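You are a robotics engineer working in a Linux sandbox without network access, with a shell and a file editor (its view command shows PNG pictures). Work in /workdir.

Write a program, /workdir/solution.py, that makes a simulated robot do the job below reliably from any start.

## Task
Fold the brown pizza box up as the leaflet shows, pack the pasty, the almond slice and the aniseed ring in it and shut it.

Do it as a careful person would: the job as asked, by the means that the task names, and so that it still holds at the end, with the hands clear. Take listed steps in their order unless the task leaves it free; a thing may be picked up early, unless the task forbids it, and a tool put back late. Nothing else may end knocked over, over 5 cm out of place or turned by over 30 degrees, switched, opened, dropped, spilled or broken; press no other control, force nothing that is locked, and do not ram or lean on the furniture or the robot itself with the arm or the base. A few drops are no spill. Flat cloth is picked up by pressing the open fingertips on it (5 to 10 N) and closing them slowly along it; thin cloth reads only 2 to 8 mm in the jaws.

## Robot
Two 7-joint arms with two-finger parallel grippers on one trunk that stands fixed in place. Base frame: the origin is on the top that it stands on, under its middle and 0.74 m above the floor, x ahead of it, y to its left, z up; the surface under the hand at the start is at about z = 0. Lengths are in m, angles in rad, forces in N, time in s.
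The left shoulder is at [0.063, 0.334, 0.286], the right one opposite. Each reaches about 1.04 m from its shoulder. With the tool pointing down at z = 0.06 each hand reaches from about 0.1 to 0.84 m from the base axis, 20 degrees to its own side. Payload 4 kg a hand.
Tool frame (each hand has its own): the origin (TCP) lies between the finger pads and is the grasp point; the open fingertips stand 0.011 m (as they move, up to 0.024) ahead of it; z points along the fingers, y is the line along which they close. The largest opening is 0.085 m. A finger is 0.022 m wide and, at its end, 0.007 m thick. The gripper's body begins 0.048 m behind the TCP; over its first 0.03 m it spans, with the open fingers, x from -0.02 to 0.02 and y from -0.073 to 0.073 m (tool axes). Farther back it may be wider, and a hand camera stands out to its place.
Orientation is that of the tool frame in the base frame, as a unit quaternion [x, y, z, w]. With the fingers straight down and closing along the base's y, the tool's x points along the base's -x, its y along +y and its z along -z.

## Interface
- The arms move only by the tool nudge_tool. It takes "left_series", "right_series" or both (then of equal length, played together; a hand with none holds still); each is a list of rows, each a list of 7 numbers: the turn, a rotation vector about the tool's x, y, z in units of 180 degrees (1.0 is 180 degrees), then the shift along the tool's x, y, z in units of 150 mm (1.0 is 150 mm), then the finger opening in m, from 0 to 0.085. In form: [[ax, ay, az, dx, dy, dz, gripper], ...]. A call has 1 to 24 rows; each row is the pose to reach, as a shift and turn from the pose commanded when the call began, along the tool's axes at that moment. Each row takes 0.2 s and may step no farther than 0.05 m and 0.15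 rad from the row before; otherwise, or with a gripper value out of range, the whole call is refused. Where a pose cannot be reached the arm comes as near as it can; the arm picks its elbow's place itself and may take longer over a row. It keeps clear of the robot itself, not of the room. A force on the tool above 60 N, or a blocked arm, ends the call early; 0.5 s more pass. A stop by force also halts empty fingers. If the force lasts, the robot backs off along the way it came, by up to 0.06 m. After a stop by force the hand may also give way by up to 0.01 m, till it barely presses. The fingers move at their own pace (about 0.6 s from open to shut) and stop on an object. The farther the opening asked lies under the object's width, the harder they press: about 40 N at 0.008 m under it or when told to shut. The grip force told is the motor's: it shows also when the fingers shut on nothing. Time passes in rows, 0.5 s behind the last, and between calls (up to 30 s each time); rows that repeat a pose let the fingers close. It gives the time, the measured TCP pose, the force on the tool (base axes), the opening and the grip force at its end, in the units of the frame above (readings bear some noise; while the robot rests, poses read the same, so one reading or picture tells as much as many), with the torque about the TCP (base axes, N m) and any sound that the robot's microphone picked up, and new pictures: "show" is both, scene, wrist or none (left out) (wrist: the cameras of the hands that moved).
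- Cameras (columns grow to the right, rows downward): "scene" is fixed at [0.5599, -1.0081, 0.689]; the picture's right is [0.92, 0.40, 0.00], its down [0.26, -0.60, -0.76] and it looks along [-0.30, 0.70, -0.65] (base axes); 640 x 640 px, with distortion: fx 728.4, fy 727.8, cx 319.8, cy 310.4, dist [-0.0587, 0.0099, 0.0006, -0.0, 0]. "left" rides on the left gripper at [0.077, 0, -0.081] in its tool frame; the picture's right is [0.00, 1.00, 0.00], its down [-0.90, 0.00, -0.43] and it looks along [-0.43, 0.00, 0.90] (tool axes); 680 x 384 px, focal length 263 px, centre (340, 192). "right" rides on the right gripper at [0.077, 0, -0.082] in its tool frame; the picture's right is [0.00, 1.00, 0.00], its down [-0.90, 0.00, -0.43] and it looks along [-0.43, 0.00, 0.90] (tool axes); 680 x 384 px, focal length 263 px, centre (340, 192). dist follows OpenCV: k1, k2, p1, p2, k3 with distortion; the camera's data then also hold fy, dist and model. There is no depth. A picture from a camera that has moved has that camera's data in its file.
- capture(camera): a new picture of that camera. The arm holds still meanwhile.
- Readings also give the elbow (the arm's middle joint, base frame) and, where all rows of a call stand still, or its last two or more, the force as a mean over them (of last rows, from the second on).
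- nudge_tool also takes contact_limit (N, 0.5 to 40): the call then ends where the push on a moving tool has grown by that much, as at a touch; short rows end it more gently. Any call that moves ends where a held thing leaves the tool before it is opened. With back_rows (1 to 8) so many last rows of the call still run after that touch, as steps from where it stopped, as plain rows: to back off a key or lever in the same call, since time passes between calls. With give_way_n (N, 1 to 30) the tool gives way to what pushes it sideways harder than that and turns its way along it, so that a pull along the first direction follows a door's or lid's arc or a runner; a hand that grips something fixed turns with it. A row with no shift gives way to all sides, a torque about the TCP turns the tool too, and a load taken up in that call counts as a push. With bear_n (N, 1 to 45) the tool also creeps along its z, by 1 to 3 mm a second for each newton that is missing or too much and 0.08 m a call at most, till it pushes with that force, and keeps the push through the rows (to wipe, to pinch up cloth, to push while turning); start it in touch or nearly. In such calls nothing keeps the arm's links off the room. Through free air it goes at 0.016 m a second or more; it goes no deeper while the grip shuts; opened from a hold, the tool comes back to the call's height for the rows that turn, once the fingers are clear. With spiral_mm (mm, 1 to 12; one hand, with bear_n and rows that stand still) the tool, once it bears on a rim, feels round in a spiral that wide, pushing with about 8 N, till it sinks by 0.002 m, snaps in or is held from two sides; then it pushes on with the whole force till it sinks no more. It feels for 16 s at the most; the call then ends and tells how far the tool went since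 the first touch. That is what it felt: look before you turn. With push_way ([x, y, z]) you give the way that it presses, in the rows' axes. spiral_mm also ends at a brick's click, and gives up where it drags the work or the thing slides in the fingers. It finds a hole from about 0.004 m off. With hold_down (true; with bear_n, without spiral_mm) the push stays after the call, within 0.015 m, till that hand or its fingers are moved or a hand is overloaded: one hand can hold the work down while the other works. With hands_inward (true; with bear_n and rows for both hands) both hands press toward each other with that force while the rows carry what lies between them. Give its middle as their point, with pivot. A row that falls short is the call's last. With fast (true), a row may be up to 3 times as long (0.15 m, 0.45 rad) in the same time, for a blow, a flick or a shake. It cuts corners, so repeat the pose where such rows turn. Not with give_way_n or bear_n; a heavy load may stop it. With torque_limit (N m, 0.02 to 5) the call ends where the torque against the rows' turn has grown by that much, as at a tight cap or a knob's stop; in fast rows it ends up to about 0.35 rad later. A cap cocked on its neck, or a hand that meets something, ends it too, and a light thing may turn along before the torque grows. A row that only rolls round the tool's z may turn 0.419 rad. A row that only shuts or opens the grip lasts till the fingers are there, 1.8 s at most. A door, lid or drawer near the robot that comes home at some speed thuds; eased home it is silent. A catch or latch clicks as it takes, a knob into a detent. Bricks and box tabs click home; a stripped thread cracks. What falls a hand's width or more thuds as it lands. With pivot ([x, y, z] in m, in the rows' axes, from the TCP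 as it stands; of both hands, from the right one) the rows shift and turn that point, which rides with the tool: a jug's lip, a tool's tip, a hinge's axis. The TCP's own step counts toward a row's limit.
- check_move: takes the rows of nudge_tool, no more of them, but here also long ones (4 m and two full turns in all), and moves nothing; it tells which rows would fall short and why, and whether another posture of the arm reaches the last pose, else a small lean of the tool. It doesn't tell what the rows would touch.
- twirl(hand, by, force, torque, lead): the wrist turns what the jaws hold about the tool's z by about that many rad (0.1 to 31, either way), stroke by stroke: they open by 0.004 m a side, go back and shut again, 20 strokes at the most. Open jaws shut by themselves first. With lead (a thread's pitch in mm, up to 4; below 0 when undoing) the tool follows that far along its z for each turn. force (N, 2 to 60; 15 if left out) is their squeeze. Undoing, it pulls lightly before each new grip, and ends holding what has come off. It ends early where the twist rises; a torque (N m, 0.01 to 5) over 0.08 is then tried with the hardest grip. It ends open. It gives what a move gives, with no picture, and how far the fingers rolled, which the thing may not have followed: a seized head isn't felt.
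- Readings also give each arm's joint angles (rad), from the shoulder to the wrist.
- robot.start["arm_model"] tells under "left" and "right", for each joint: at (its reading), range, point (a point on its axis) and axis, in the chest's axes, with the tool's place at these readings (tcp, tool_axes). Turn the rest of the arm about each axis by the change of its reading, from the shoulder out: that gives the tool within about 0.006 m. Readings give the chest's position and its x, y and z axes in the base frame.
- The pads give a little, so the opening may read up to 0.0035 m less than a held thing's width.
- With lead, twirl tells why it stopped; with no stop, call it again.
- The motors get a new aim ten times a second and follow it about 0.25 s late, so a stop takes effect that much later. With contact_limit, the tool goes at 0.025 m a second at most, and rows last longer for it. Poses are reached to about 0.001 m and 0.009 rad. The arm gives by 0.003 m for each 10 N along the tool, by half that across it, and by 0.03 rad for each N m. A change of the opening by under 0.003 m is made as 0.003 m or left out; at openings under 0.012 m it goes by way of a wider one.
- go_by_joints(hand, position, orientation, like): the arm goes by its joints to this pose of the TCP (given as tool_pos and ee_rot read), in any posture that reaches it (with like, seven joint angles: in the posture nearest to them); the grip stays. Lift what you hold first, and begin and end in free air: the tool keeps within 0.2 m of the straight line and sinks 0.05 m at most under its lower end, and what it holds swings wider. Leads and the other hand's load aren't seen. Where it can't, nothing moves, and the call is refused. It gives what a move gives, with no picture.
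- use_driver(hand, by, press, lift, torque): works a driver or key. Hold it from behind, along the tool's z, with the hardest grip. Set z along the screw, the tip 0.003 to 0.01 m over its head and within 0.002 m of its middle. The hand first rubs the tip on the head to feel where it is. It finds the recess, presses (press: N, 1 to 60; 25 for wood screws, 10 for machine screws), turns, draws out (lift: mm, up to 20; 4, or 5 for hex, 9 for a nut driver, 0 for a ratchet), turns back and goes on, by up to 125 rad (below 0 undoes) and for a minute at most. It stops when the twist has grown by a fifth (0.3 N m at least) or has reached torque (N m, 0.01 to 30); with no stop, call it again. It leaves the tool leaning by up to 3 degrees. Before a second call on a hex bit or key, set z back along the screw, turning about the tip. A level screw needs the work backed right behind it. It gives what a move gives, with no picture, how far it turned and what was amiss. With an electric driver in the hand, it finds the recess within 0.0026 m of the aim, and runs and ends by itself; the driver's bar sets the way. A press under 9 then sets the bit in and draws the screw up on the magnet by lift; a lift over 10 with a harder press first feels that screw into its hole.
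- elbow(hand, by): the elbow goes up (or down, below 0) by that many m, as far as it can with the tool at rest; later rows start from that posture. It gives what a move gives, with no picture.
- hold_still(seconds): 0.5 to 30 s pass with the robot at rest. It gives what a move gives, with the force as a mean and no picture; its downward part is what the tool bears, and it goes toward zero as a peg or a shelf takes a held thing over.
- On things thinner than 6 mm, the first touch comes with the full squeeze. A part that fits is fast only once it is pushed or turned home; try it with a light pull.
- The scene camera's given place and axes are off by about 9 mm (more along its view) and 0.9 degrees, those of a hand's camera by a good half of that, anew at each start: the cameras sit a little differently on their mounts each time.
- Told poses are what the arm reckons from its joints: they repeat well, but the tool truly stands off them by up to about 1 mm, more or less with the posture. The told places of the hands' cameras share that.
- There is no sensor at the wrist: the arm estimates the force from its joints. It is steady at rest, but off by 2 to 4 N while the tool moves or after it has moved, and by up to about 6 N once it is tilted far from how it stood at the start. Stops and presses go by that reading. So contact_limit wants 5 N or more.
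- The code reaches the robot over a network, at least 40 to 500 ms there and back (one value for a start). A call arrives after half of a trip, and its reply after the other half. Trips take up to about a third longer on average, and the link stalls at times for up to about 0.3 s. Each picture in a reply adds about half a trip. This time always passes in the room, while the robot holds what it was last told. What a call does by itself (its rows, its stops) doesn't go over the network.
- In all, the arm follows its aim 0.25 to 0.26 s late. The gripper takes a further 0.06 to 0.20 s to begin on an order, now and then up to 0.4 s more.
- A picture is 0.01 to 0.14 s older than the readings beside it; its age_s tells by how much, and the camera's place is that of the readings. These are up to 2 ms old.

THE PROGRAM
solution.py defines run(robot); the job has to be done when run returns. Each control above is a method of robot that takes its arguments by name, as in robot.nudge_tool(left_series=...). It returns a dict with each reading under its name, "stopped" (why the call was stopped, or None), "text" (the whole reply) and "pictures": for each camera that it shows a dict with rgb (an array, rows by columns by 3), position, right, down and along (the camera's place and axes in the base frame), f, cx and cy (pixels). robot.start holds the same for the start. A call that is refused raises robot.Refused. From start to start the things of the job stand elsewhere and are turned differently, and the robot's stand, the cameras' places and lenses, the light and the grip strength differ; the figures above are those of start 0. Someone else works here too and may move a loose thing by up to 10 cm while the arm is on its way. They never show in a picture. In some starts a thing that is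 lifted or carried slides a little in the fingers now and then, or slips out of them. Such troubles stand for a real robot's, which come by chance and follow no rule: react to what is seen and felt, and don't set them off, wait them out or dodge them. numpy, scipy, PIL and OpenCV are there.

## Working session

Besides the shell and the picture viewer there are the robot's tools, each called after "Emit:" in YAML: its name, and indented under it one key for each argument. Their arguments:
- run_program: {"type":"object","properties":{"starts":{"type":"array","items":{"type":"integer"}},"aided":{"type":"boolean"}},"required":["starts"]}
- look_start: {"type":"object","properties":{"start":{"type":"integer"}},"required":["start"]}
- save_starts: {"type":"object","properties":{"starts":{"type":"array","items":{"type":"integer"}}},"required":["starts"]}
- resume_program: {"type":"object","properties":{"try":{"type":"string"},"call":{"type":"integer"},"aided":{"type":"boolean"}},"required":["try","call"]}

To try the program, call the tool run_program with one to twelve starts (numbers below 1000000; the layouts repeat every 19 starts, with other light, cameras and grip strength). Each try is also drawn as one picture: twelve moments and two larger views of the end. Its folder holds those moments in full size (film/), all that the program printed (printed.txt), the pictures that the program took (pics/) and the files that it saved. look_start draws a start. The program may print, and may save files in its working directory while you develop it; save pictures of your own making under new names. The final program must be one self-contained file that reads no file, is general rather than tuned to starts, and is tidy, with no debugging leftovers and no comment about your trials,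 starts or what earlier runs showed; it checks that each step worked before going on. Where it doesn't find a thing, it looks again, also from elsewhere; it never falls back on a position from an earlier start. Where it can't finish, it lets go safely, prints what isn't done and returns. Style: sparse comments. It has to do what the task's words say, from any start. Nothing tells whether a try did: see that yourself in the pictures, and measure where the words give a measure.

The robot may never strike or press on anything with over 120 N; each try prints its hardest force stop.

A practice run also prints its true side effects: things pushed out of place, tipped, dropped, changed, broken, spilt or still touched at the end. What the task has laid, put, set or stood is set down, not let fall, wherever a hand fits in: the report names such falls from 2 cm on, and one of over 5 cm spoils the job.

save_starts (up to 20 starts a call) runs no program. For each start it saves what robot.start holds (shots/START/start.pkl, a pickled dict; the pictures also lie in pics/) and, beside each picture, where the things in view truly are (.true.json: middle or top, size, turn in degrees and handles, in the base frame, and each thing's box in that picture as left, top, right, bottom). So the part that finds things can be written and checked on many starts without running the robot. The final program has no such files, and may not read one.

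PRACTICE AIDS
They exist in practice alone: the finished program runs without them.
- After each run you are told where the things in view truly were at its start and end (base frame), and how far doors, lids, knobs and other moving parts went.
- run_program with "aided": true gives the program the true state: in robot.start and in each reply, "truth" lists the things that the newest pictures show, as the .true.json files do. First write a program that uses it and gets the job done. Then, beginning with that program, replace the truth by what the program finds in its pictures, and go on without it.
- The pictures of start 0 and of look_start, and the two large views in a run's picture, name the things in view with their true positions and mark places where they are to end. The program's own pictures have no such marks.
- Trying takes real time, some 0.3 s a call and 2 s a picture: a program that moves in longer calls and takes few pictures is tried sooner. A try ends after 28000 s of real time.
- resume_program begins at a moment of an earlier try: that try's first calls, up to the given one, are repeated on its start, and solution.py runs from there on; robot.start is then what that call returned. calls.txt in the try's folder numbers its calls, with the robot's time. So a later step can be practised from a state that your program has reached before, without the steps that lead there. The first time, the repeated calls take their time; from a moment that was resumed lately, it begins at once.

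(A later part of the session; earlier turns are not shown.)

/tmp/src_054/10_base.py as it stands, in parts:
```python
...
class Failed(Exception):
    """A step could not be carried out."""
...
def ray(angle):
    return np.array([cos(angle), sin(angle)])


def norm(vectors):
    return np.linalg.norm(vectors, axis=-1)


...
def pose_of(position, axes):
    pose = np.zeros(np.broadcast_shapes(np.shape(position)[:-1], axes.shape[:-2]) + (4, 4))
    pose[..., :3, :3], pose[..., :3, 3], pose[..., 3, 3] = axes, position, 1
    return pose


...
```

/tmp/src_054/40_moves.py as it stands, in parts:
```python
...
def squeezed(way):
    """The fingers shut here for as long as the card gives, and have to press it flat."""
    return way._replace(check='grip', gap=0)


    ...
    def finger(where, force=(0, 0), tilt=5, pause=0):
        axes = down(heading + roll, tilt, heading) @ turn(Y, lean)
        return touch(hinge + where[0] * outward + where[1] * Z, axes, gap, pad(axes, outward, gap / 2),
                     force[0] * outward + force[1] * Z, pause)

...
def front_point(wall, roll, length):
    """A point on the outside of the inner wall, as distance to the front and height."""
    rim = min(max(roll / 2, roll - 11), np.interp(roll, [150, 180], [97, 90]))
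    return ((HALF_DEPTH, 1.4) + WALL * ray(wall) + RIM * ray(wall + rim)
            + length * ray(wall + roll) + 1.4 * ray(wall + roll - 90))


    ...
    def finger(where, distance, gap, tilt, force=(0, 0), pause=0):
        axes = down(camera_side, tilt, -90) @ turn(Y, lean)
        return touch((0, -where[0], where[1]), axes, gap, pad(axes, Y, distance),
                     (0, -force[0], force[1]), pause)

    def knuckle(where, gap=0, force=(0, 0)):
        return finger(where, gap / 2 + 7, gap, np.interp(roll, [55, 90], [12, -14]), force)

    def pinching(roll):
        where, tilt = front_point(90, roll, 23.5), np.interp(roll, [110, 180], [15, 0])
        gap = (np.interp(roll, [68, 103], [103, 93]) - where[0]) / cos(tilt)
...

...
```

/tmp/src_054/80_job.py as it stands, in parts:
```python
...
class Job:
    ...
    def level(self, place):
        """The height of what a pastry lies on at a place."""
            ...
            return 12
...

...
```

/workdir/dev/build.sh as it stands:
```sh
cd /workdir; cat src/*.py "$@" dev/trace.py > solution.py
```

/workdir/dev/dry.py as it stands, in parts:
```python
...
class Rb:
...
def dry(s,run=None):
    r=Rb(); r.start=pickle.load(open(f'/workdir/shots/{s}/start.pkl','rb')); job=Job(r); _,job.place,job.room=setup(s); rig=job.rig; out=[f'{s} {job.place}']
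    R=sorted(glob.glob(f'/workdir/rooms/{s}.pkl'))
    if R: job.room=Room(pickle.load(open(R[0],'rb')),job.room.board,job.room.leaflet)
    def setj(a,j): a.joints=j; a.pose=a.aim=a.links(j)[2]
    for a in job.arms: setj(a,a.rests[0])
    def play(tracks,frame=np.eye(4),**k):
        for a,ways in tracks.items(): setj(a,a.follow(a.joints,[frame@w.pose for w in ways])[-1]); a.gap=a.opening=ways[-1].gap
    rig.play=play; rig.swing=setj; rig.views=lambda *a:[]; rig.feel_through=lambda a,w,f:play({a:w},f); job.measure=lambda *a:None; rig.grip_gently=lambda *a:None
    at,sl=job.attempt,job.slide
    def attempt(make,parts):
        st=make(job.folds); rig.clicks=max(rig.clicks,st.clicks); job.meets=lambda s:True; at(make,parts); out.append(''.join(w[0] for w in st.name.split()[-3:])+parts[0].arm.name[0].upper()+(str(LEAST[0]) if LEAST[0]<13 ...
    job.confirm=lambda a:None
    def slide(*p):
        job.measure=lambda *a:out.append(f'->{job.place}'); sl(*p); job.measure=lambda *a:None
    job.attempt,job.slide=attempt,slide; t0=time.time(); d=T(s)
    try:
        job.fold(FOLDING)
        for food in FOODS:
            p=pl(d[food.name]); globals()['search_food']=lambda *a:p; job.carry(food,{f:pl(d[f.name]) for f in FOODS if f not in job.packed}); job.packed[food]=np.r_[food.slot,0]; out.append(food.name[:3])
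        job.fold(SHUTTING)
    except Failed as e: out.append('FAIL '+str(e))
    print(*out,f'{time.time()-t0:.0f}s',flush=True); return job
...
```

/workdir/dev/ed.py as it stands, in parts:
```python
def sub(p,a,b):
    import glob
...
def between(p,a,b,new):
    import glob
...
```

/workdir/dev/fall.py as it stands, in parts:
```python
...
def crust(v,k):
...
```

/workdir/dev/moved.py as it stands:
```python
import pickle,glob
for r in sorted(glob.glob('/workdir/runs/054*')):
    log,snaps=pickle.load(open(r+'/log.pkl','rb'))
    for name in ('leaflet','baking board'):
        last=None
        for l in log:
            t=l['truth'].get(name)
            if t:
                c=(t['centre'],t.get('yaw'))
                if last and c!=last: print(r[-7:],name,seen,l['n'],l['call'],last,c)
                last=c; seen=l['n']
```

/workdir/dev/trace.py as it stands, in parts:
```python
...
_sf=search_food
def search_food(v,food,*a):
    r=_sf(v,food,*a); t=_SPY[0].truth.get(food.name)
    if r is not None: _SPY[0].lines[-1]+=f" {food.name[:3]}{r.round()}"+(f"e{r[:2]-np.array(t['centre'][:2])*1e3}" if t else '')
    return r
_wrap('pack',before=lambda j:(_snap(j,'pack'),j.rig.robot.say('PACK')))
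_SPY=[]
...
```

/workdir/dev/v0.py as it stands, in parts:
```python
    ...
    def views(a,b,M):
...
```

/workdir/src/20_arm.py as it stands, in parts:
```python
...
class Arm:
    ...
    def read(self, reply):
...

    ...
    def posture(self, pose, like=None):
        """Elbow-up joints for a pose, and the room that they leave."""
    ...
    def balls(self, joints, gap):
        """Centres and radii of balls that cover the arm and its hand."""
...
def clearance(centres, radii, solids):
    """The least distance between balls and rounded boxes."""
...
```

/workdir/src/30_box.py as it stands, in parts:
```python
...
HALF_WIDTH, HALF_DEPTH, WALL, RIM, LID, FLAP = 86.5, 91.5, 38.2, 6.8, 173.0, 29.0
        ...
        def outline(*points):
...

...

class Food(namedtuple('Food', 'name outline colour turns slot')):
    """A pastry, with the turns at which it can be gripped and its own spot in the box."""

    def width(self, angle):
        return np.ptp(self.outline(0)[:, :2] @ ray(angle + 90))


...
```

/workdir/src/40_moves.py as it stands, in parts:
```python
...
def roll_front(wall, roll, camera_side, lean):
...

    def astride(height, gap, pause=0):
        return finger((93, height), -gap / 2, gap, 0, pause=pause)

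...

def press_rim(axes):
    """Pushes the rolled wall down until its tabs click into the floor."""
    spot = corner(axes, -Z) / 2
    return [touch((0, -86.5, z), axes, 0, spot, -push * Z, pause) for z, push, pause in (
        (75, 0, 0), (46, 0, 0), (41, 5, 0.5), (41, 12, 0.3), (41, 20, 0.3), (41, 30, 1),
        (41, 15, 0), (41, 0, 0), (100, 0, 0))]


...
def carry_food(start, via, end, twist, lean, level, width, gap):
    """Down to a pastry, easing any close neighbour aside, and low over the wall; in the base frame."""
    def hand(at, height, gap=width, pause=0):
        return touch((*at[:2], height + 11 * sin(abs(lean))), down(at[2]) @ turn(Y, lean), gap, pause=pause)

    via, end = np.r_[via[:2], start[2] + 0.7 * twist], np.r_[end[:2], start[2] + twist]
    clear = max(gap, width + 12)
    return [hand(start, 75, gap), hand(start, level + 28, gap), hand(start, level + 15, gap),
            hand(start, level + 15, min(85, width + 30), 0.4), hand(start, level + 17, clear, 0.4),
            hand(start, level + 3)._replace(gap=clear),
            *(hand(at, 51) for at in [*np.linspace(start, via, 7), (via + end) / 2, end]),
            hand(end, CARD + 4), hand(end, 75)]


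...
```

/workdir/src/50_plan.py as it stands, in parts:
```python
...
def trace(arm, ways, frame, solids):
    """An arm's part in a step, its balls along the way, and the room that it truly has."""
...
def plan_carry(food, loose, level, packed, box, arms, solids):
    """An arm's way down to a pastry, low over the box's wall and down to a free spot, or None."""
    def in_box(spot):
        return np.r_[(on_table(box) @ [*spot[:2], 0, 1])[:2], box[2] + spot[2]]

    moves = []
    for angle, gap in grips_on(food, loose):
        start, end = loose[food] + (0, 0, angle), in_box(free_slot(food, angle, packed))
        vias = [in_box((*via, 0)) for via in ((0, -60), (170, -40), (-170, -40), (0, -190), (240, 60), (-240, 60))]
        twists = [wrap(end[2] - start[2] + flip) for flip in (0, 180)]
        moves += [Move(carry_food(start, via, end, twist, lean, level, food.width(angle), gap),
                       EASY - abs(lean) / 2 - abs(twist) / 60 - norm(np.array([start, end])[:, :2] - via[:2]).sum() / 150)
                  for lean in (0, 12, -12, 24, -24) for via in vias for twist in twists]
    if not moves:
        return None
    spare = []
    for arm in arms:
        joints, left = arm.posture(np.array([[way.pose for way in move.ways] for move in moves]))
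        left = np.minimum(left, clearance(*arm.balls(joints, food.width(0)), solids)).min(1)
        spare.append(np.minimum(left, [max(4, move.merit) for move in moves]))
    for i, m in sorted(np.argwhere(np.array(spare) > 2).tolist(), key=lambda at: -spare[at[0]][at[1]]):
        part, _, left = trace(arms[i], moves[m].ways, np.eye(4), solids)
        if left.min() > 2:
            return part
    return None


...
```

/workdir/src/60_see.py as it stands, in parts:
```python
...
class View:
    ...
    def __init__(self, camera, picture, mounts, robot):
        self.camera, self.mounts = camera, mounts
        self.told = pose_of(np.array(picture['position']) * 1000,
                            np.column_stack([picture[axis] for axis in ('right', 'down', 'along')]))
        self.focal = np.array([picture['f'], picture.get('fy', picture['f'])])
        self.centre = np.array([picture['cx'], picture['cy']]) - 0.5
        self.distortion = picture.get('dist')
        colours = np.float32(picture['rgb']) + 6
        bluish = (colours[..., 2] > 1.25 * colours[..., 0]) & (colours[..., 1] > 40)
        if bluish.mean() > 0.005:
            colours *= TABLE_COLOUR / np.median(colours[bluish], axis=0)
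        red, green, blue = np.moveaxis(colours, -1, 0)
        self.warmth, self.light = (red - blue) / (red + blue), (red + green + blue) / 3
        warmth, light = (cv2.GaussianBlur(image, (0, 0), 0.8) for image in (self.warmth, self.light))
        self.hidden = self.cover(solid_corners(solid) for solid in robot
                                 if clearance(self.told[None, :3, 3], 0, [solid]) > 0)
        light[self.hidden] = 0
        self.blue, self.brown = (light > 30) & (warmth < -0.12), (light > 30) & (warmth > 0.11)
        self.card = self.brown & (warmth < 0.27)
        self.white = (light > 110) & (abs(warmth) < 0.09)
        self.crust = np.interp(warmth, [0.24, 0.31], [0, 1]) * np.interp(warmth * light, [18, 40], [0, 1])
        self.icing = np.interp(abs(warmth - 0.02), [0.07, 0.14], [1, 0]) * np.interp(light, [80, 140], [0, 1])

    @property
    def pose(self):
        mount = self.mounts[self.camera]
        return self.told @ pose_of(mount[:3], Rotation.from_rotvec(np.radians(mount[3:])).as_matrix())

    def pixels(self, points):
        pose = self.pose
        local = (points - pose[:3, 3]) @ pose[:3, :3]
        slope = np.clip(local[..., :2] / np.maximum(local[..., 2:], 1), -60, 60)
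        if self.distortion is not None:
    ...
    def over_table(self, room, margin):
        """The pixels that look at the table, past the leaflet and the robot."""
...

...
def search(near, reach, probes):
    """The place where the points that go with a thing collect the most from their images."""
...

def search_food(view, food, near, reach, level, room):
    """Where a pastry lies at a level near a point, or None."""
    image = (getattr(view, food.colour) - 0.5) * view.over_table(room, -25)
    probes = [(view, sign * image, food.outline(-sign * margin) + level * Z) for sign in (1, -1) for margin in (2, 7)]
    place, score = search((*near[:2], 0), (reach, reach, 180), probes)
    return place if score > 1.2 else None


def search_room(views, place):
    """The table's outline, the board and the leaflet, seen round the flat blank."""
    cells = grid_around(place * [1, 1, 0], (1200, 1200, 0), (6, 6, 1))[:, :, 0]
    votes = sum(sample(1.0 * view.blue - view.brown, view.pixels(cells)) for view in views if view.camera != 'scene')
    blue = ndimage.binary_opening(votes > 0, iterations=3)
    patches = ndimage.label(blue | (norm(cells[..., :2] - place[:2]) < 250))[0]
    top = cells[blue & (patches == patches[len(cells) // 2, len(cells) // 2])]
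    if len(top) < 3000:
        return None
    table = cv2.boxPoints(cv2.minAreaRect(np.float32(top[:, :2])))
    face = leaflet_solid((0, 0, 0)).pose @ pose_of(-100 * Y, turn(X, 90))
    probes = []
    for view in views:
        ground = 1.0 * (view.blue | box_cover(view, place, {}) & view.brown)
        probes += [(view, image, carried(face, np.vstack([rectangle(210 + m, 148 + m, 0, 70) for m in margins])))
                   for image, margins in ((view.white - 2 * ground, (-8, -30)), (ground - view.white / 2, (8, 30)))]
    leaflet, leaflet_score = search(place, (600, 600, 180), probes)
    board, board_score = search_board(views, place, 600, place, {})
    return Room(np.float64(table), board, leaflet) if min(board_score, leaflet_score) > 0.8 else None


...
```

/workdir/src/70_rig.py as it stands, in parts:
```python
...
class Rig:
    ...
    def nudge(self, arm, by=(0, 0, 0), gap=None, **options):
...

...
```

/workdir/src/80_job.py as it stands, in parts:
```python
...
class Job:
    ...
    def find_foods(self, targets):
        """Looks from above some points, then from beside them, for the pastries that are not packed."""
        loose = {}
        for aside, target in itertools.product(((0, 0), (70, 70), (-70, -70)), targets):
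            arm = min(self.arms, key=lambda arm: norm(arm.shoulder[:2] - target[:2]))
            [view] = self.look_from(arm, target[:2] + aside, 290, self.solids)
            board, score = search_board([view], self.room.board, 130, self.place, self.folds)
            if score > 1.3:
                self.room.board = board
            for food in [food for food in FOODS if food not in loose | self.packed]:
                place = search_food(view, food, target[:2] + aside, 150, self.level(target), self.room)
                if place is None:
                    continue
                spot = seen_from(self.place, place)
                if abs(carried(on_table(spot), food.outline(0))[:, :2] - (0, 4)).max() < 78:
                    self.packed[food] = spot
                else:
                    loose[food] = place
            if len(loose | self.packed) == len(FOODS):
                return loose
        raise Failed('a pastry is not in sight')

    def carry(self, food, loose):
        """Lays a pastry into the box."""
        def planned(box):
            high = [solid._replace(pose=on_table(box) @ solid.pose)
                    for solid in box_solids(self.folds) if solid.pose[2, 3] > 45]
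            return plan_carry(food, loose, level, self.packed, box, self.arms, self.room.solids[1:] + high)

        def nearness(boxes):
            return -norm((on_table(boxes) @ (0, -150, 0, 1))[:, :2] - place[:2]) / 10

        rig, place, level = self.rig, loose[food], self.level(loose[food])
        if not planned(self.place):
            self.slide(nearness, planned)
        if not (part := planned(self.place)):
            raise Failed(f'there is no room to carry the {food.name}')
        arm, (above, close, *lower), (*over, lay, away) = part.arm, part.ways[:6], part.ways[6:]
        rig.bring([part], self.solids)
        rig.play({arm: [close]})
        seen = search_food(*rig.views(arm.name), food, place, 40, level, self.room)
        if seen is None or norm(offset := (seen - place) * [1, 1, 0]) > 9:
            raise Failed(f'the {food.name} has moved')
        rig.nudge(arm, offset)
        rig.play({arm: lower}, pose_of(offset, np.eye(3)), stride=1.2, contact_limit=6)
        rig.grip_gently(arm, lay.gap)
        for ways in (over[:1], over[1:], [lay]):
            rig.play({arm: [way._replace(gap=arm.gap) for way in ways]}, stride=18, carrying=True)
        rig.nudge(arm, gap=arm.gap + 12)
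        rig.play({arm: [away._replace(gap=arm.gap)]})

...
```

```bash
cd /workdir; cat > /tmp/e.py <<'E'
exec(open('/workdir/dev/ed.py').read())
between('40','    def astride(height, gap, pause=0):','def press_rim','''    def cupping(wall, gap=70, push=3, back=0):
        where = (HALF_DEPTH, 1.4) + 34 * ray(wall) + 1.4 * ray(wall - 90) + back * ray(60)
        return finger(where, -gap / 2, gap, 30, push * ray(wall + 90))

    def astride(height, gap, push=0, pause=0):
        return finger((93, height), -gap / 2, gap, 0, (0, -push), pause)

    arc, bent = np.linspace(wall - 25, 90, 7), max(55, roll)
    if roll < 80:
        ways = [knuckle((178, 75)), knuckle((176, front_point(arc[0], roll, 22)[1])),
                *(knuckle(front_point(angle, roll, 22), 0, 3 * ray(angle + 110)) for angle in arc),
                *(knuckle(front_point(92, bent, 28), gap, 5 * ray(182 + bent)) for gap in range(0, 37, 4))]
    else:
        ways = [cupping(arc[0], push=0, back=75), cupping(arc[0], push=0), *map(cupping, arc[1:]),
                *(cupping(92, gap) for gap in (62, 54, 48, 42, 36))]
    return [*ways, *(pinching(angle) for angle in (68, 80, 90, 100, 110, 125, 140, 150) if angle > bent),
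            astride(14, 24, 5, 0.2), astride(11, 28, 7, 0.4), astride(4.5, 28, 13, 0.6), astride(5, 24, 4),
            squeezed(astride(5, 15, pause=2)), finger((87, 6), 0, 30, 0, pause=0.6),
            finger((98, 8), 0, 60, 0, pause=0.6), finger((98, 80), 0, 60, 0)]


''')
sub('40','(41, 20, 0.3), (41, 30, 1),','(41, 22, 0.3), (41, 35, 4),')
sub('40','*np.linspace(start, via, 7), (via + end) / 2, end]','*np.linspace(start, via, 9), *np.linspace(via, end, 4)[1:]]')
sub('50','''    spare = []
    for arm in arms:
        joints, left = arm.posture(np.array([[way.pose for way in move.ways] for move in moves]))
        left = np.minimum(left, clearance(*arm.balls(joints, food.width(0)), solids)).min(1)
''','''    spare, load = [], clearance(np.array([[[way.at] for way in move.ways] for move in moves]),
                                norm(food.outline(0)).max(), solids)
    for arm in arms:
        joints, left = arm.posture(np.array([[way.pose for way in move.ways] for move in moves]))
        left = np.min([left, load, clearance(*arm.balls(joints, food.width(0)), solids)], 0).min(1)
''')
sub('80','''        seen = search_food(*rig.views(arm.name), food, place, 40, level, self.room)
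        if seen is None or norm(offset := (seen - place) * [1, 1, 0]) > 9:
            raise Failed(f'the {food.name} has moved')
        rig.nudge(arm, offset)
        rig.play({arm: lower}, pose_of(offset, np.eye(3)), stride=1.2, contact_limit=6)
''','''        seen, score = search_food(*rig.views(arm.name), food, place, 40, level, self.room)
        if score < 0.75 or norm(seen[:2] - place[:2]) > 9:
            raise Failed(f'the {food.name} has moved')
        rig.play({arm: lower}, stride=1.2, contact_limit=6)
''')
sub('80','''                place = search_food(view, food, target[:2] + aside, 150, self.level(target), self.room)
                if place is None:
''','''                place, score = search_food(view, food, target[:2] + aside, 150, self.level(target), self.room)
                if score < 1.22:
''')
between('60','def search_food','def search_room','''def search_food(view, food, near, reach, level, room):
    """Where a pastry lies at a level near a point, be it in the light or in shade, and its score."""
    def found(light):
        image = (food.colour(warmth, light) - 0.5) * view.over_table(room, -25)
        return search((*near[:2], 0), (reach, reach, 180), [
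            (view, sign * image, food.outline(-sign * margin) + level * Z) for sign in (1, -1) for margin in (2, 7)])

    warmth = cv2.GaussianBlur(view.warmth, (0, 0), 0.8)
    return max(found(view.light), found(1.35 * view.light), key=lambda result: result[1])


''')
between('60','        self.crust = ','    @property\n    def pose','\n')
sub('60','''        self.warmth, self.light = (red - blue) / (red + blue), (red + green + blue) / 3
        warmth, light = (cv2.GaussianBlur(image, (0, 0), 0.8) for image in (self.warmth, self.light))
''','''        self.warmth = (red - blue) / (red + blue)
        warmth, self.light = (cv2.GaussianBlur(image, (0, 0), 0.8) for image in (self.warmth, colours.mean(-1)))
''')
sub('60','red, green, blue = np.moveaxis(colours, -1, 0)','red, blue = colours[..., 0], colours[..., 2]')
sub('60','''        light[self.hidden] = 0
        self.blue, self.brown = (light > 30) & (warmth < -0.12), (light > 30) & (warmth > 0.11)
''','''        lit = (self.light > 30) & ~self.hidden
        self.blue, self.brown = lit & (warmth < -0.12), lit & (warmth > 0.11)
''')
sub('60','self.white = (light > 110)','self.white = lit & (self.light > 110)')
sub('30','class Food(','''def crust(warmth, light):
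    return np.interp(warmth, [0.24, 0.31], [0, 1]) * np.interp(warmth * light, [18, 40], [0, 1])


def icing(warmth, light):
    return np.interp(abs(warmth - 0.02), [0.07, 0.14], [1, 0]) * np.interp(light, [80, 140], [0, 1])


class Food(''')
sub('30',"'crust'","crust"); sub('30',"'icing'","icing")
sub('dev/trace.py',"""    r=_sf(v,food,*a); t""","""    R=r,sc=_sf(v,food,*a); t""")
sub('dev/trace.py',"""    if r is not None: _SPY[0].lines[-1]+=f" {food.name[:3]}{r.round()}"+(f"e{r[:2]-np.array(t['centre'][:2])*1e3}" if t else '')
    return r""","""    _SPY[0].lines[-1]+=f" {food.name[:3]}{sc:.2f}"+('' if sc<1 else f"e{r[:2]-np.array(t['centre'][:2])*1e3}" if t else f'{r.round()}')
    return R""")
sub('dev/dry.py',"lambda *a:p;","lambda *a:(p,2);")
E
python /tmp/e.py; sed -n 1,36p src/60_see.py; cat dev/x3.py; OMP_NUM_THREADS=1 python dev/mr.py 054_start5:471 054_start13:454 054_start13:468
```

```text
# ---------------------------------------------------------------- seeing

TABLE_COLOUR = np.float32([75, 100, 125])


class View:
    """A picture, sorted by colour, and where it was taken from."""

    def __init__(self, camera, picture, mounts, robot):
        self.camera, self.mounts = camera, mounts
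        self.told = pose_of(np.array(picture['position']) * 1000,
                            np.column_stack([picture[axis] for axis in ('right', 'down', 'along')]))
        self.focal = np.array([picture['f'], picture.get('fy', picture['f'])])
        self.centre = np.array([picture['cx'], picture['cy']]) - 0.5
        self.distortion = picture.get('dist')
        colours = np.float32(picture['rgb']) + 6
        bluish = (colours[..., 2] > 1.25 * colours[..., 0]) & (colours[..., 1] > 40)
        if bluish.mean() > 0.005:
            colours *= TABLE_COLOUR / np.median(colours[bluish], axis=0)
        red, blue = colours[..., 0], colours[..., 2]
        self.warmth = (red - blue) / (red + blue)
        warmth, self.light = (cv2.GaussianBlur(image, (0, 0), 0.8) for image in (self.warmth, colours.mean(-1)))
        self.hidden = self.cover(solid_corners(solid) for solid in robot
                                 if clearance(self.told[None, :3, 3], 0, [solid]) > 0)
        lit = (self.light > 30) & ~self.hidden
        self.blue, self.brown = lit & (warmth < -0.12), lit & (warmth > 0.11)
        self.card = self.brown & (warmth < 0.27)
        self.white = lit & (self.light > 110) & (abs(warmth) < 0.09)

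    @property
    def pose(self):
        mount = self.mounts[self.camera]
        return self.told @ pose_of(mount[:3], Rotation.from_rotvec(np.radians(mount[3:])).as_matrix())

    def pixels(self, points):
        pose = self.pose
def run(robot):
    job=restore(robot)
    try:
        if 'lead' not in _S['left'][0][0] and 'shut' not in _S['left'][0][0]:
            if _S['tag']!='pack': job.fold(rest_of(job,FOLDING))
            job.pack()
        job.shut()
    finally: job.leave()
054_start5:471 471 3 True [ 353.11 -339.21   52.69] doubt 0.16 misfit 0.001 0.001 [0.0, 0.002, 0.0]
   true [ 352.91 -338.4    53.21] {'right back ear': (84, 89), 'right wing': (81, 87), 'left wing': (30, 87), 'flap': (101, 94)}
054_start13:454 454 3 True [ 353.15 -355.49   47.  ] doubt 0.17 misfit 0.000 0.000 [0.0, 0.0, 0.003]
   true [ 354.58 -357.65   47.31] {'rim': (90, 87), 'right back ear': (86, 89), 'flap': (102, 95), 'lid': (55, 62), 'left wing': (52, 86)}
054_start13:468 468 3 True [ 355.53 -377.62   41.56] doubt 0.19 misfit 0.000 0.000 [0.0, 0.0, 0.001]
   true [ 356.  -378.5   42.5] {'rim': (90, 87), 'back wall': (25, 42), 'lid': (39, 25), 'left wing': (71, 58)}
```

View /tmp/o.png

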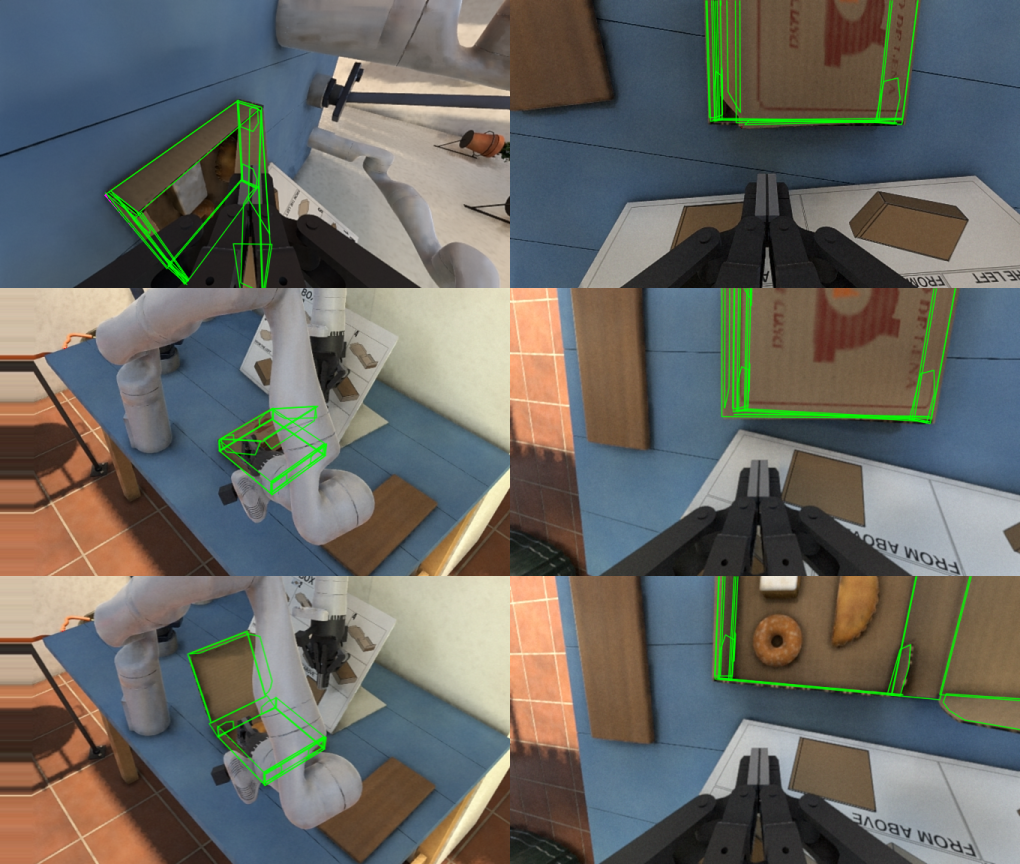

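```bash
cd /workdir; wc src/*.py
```

```text
   87   308  2285 src/10_base.py
  158  1082  8270 src/20_arm.py
  135   705  5466 src/30_box.py
  296  2036 14605 src/40_moves.py
  118   796  5758 src/45_steps.py
  328  2016 16481 src/50_plan.py
  275  1772 14593 src/60_see.py
  158   845  7739 src/70_rig.py
  283  1403 13923 src/80_job.py
 1838 10963 89120 total
```

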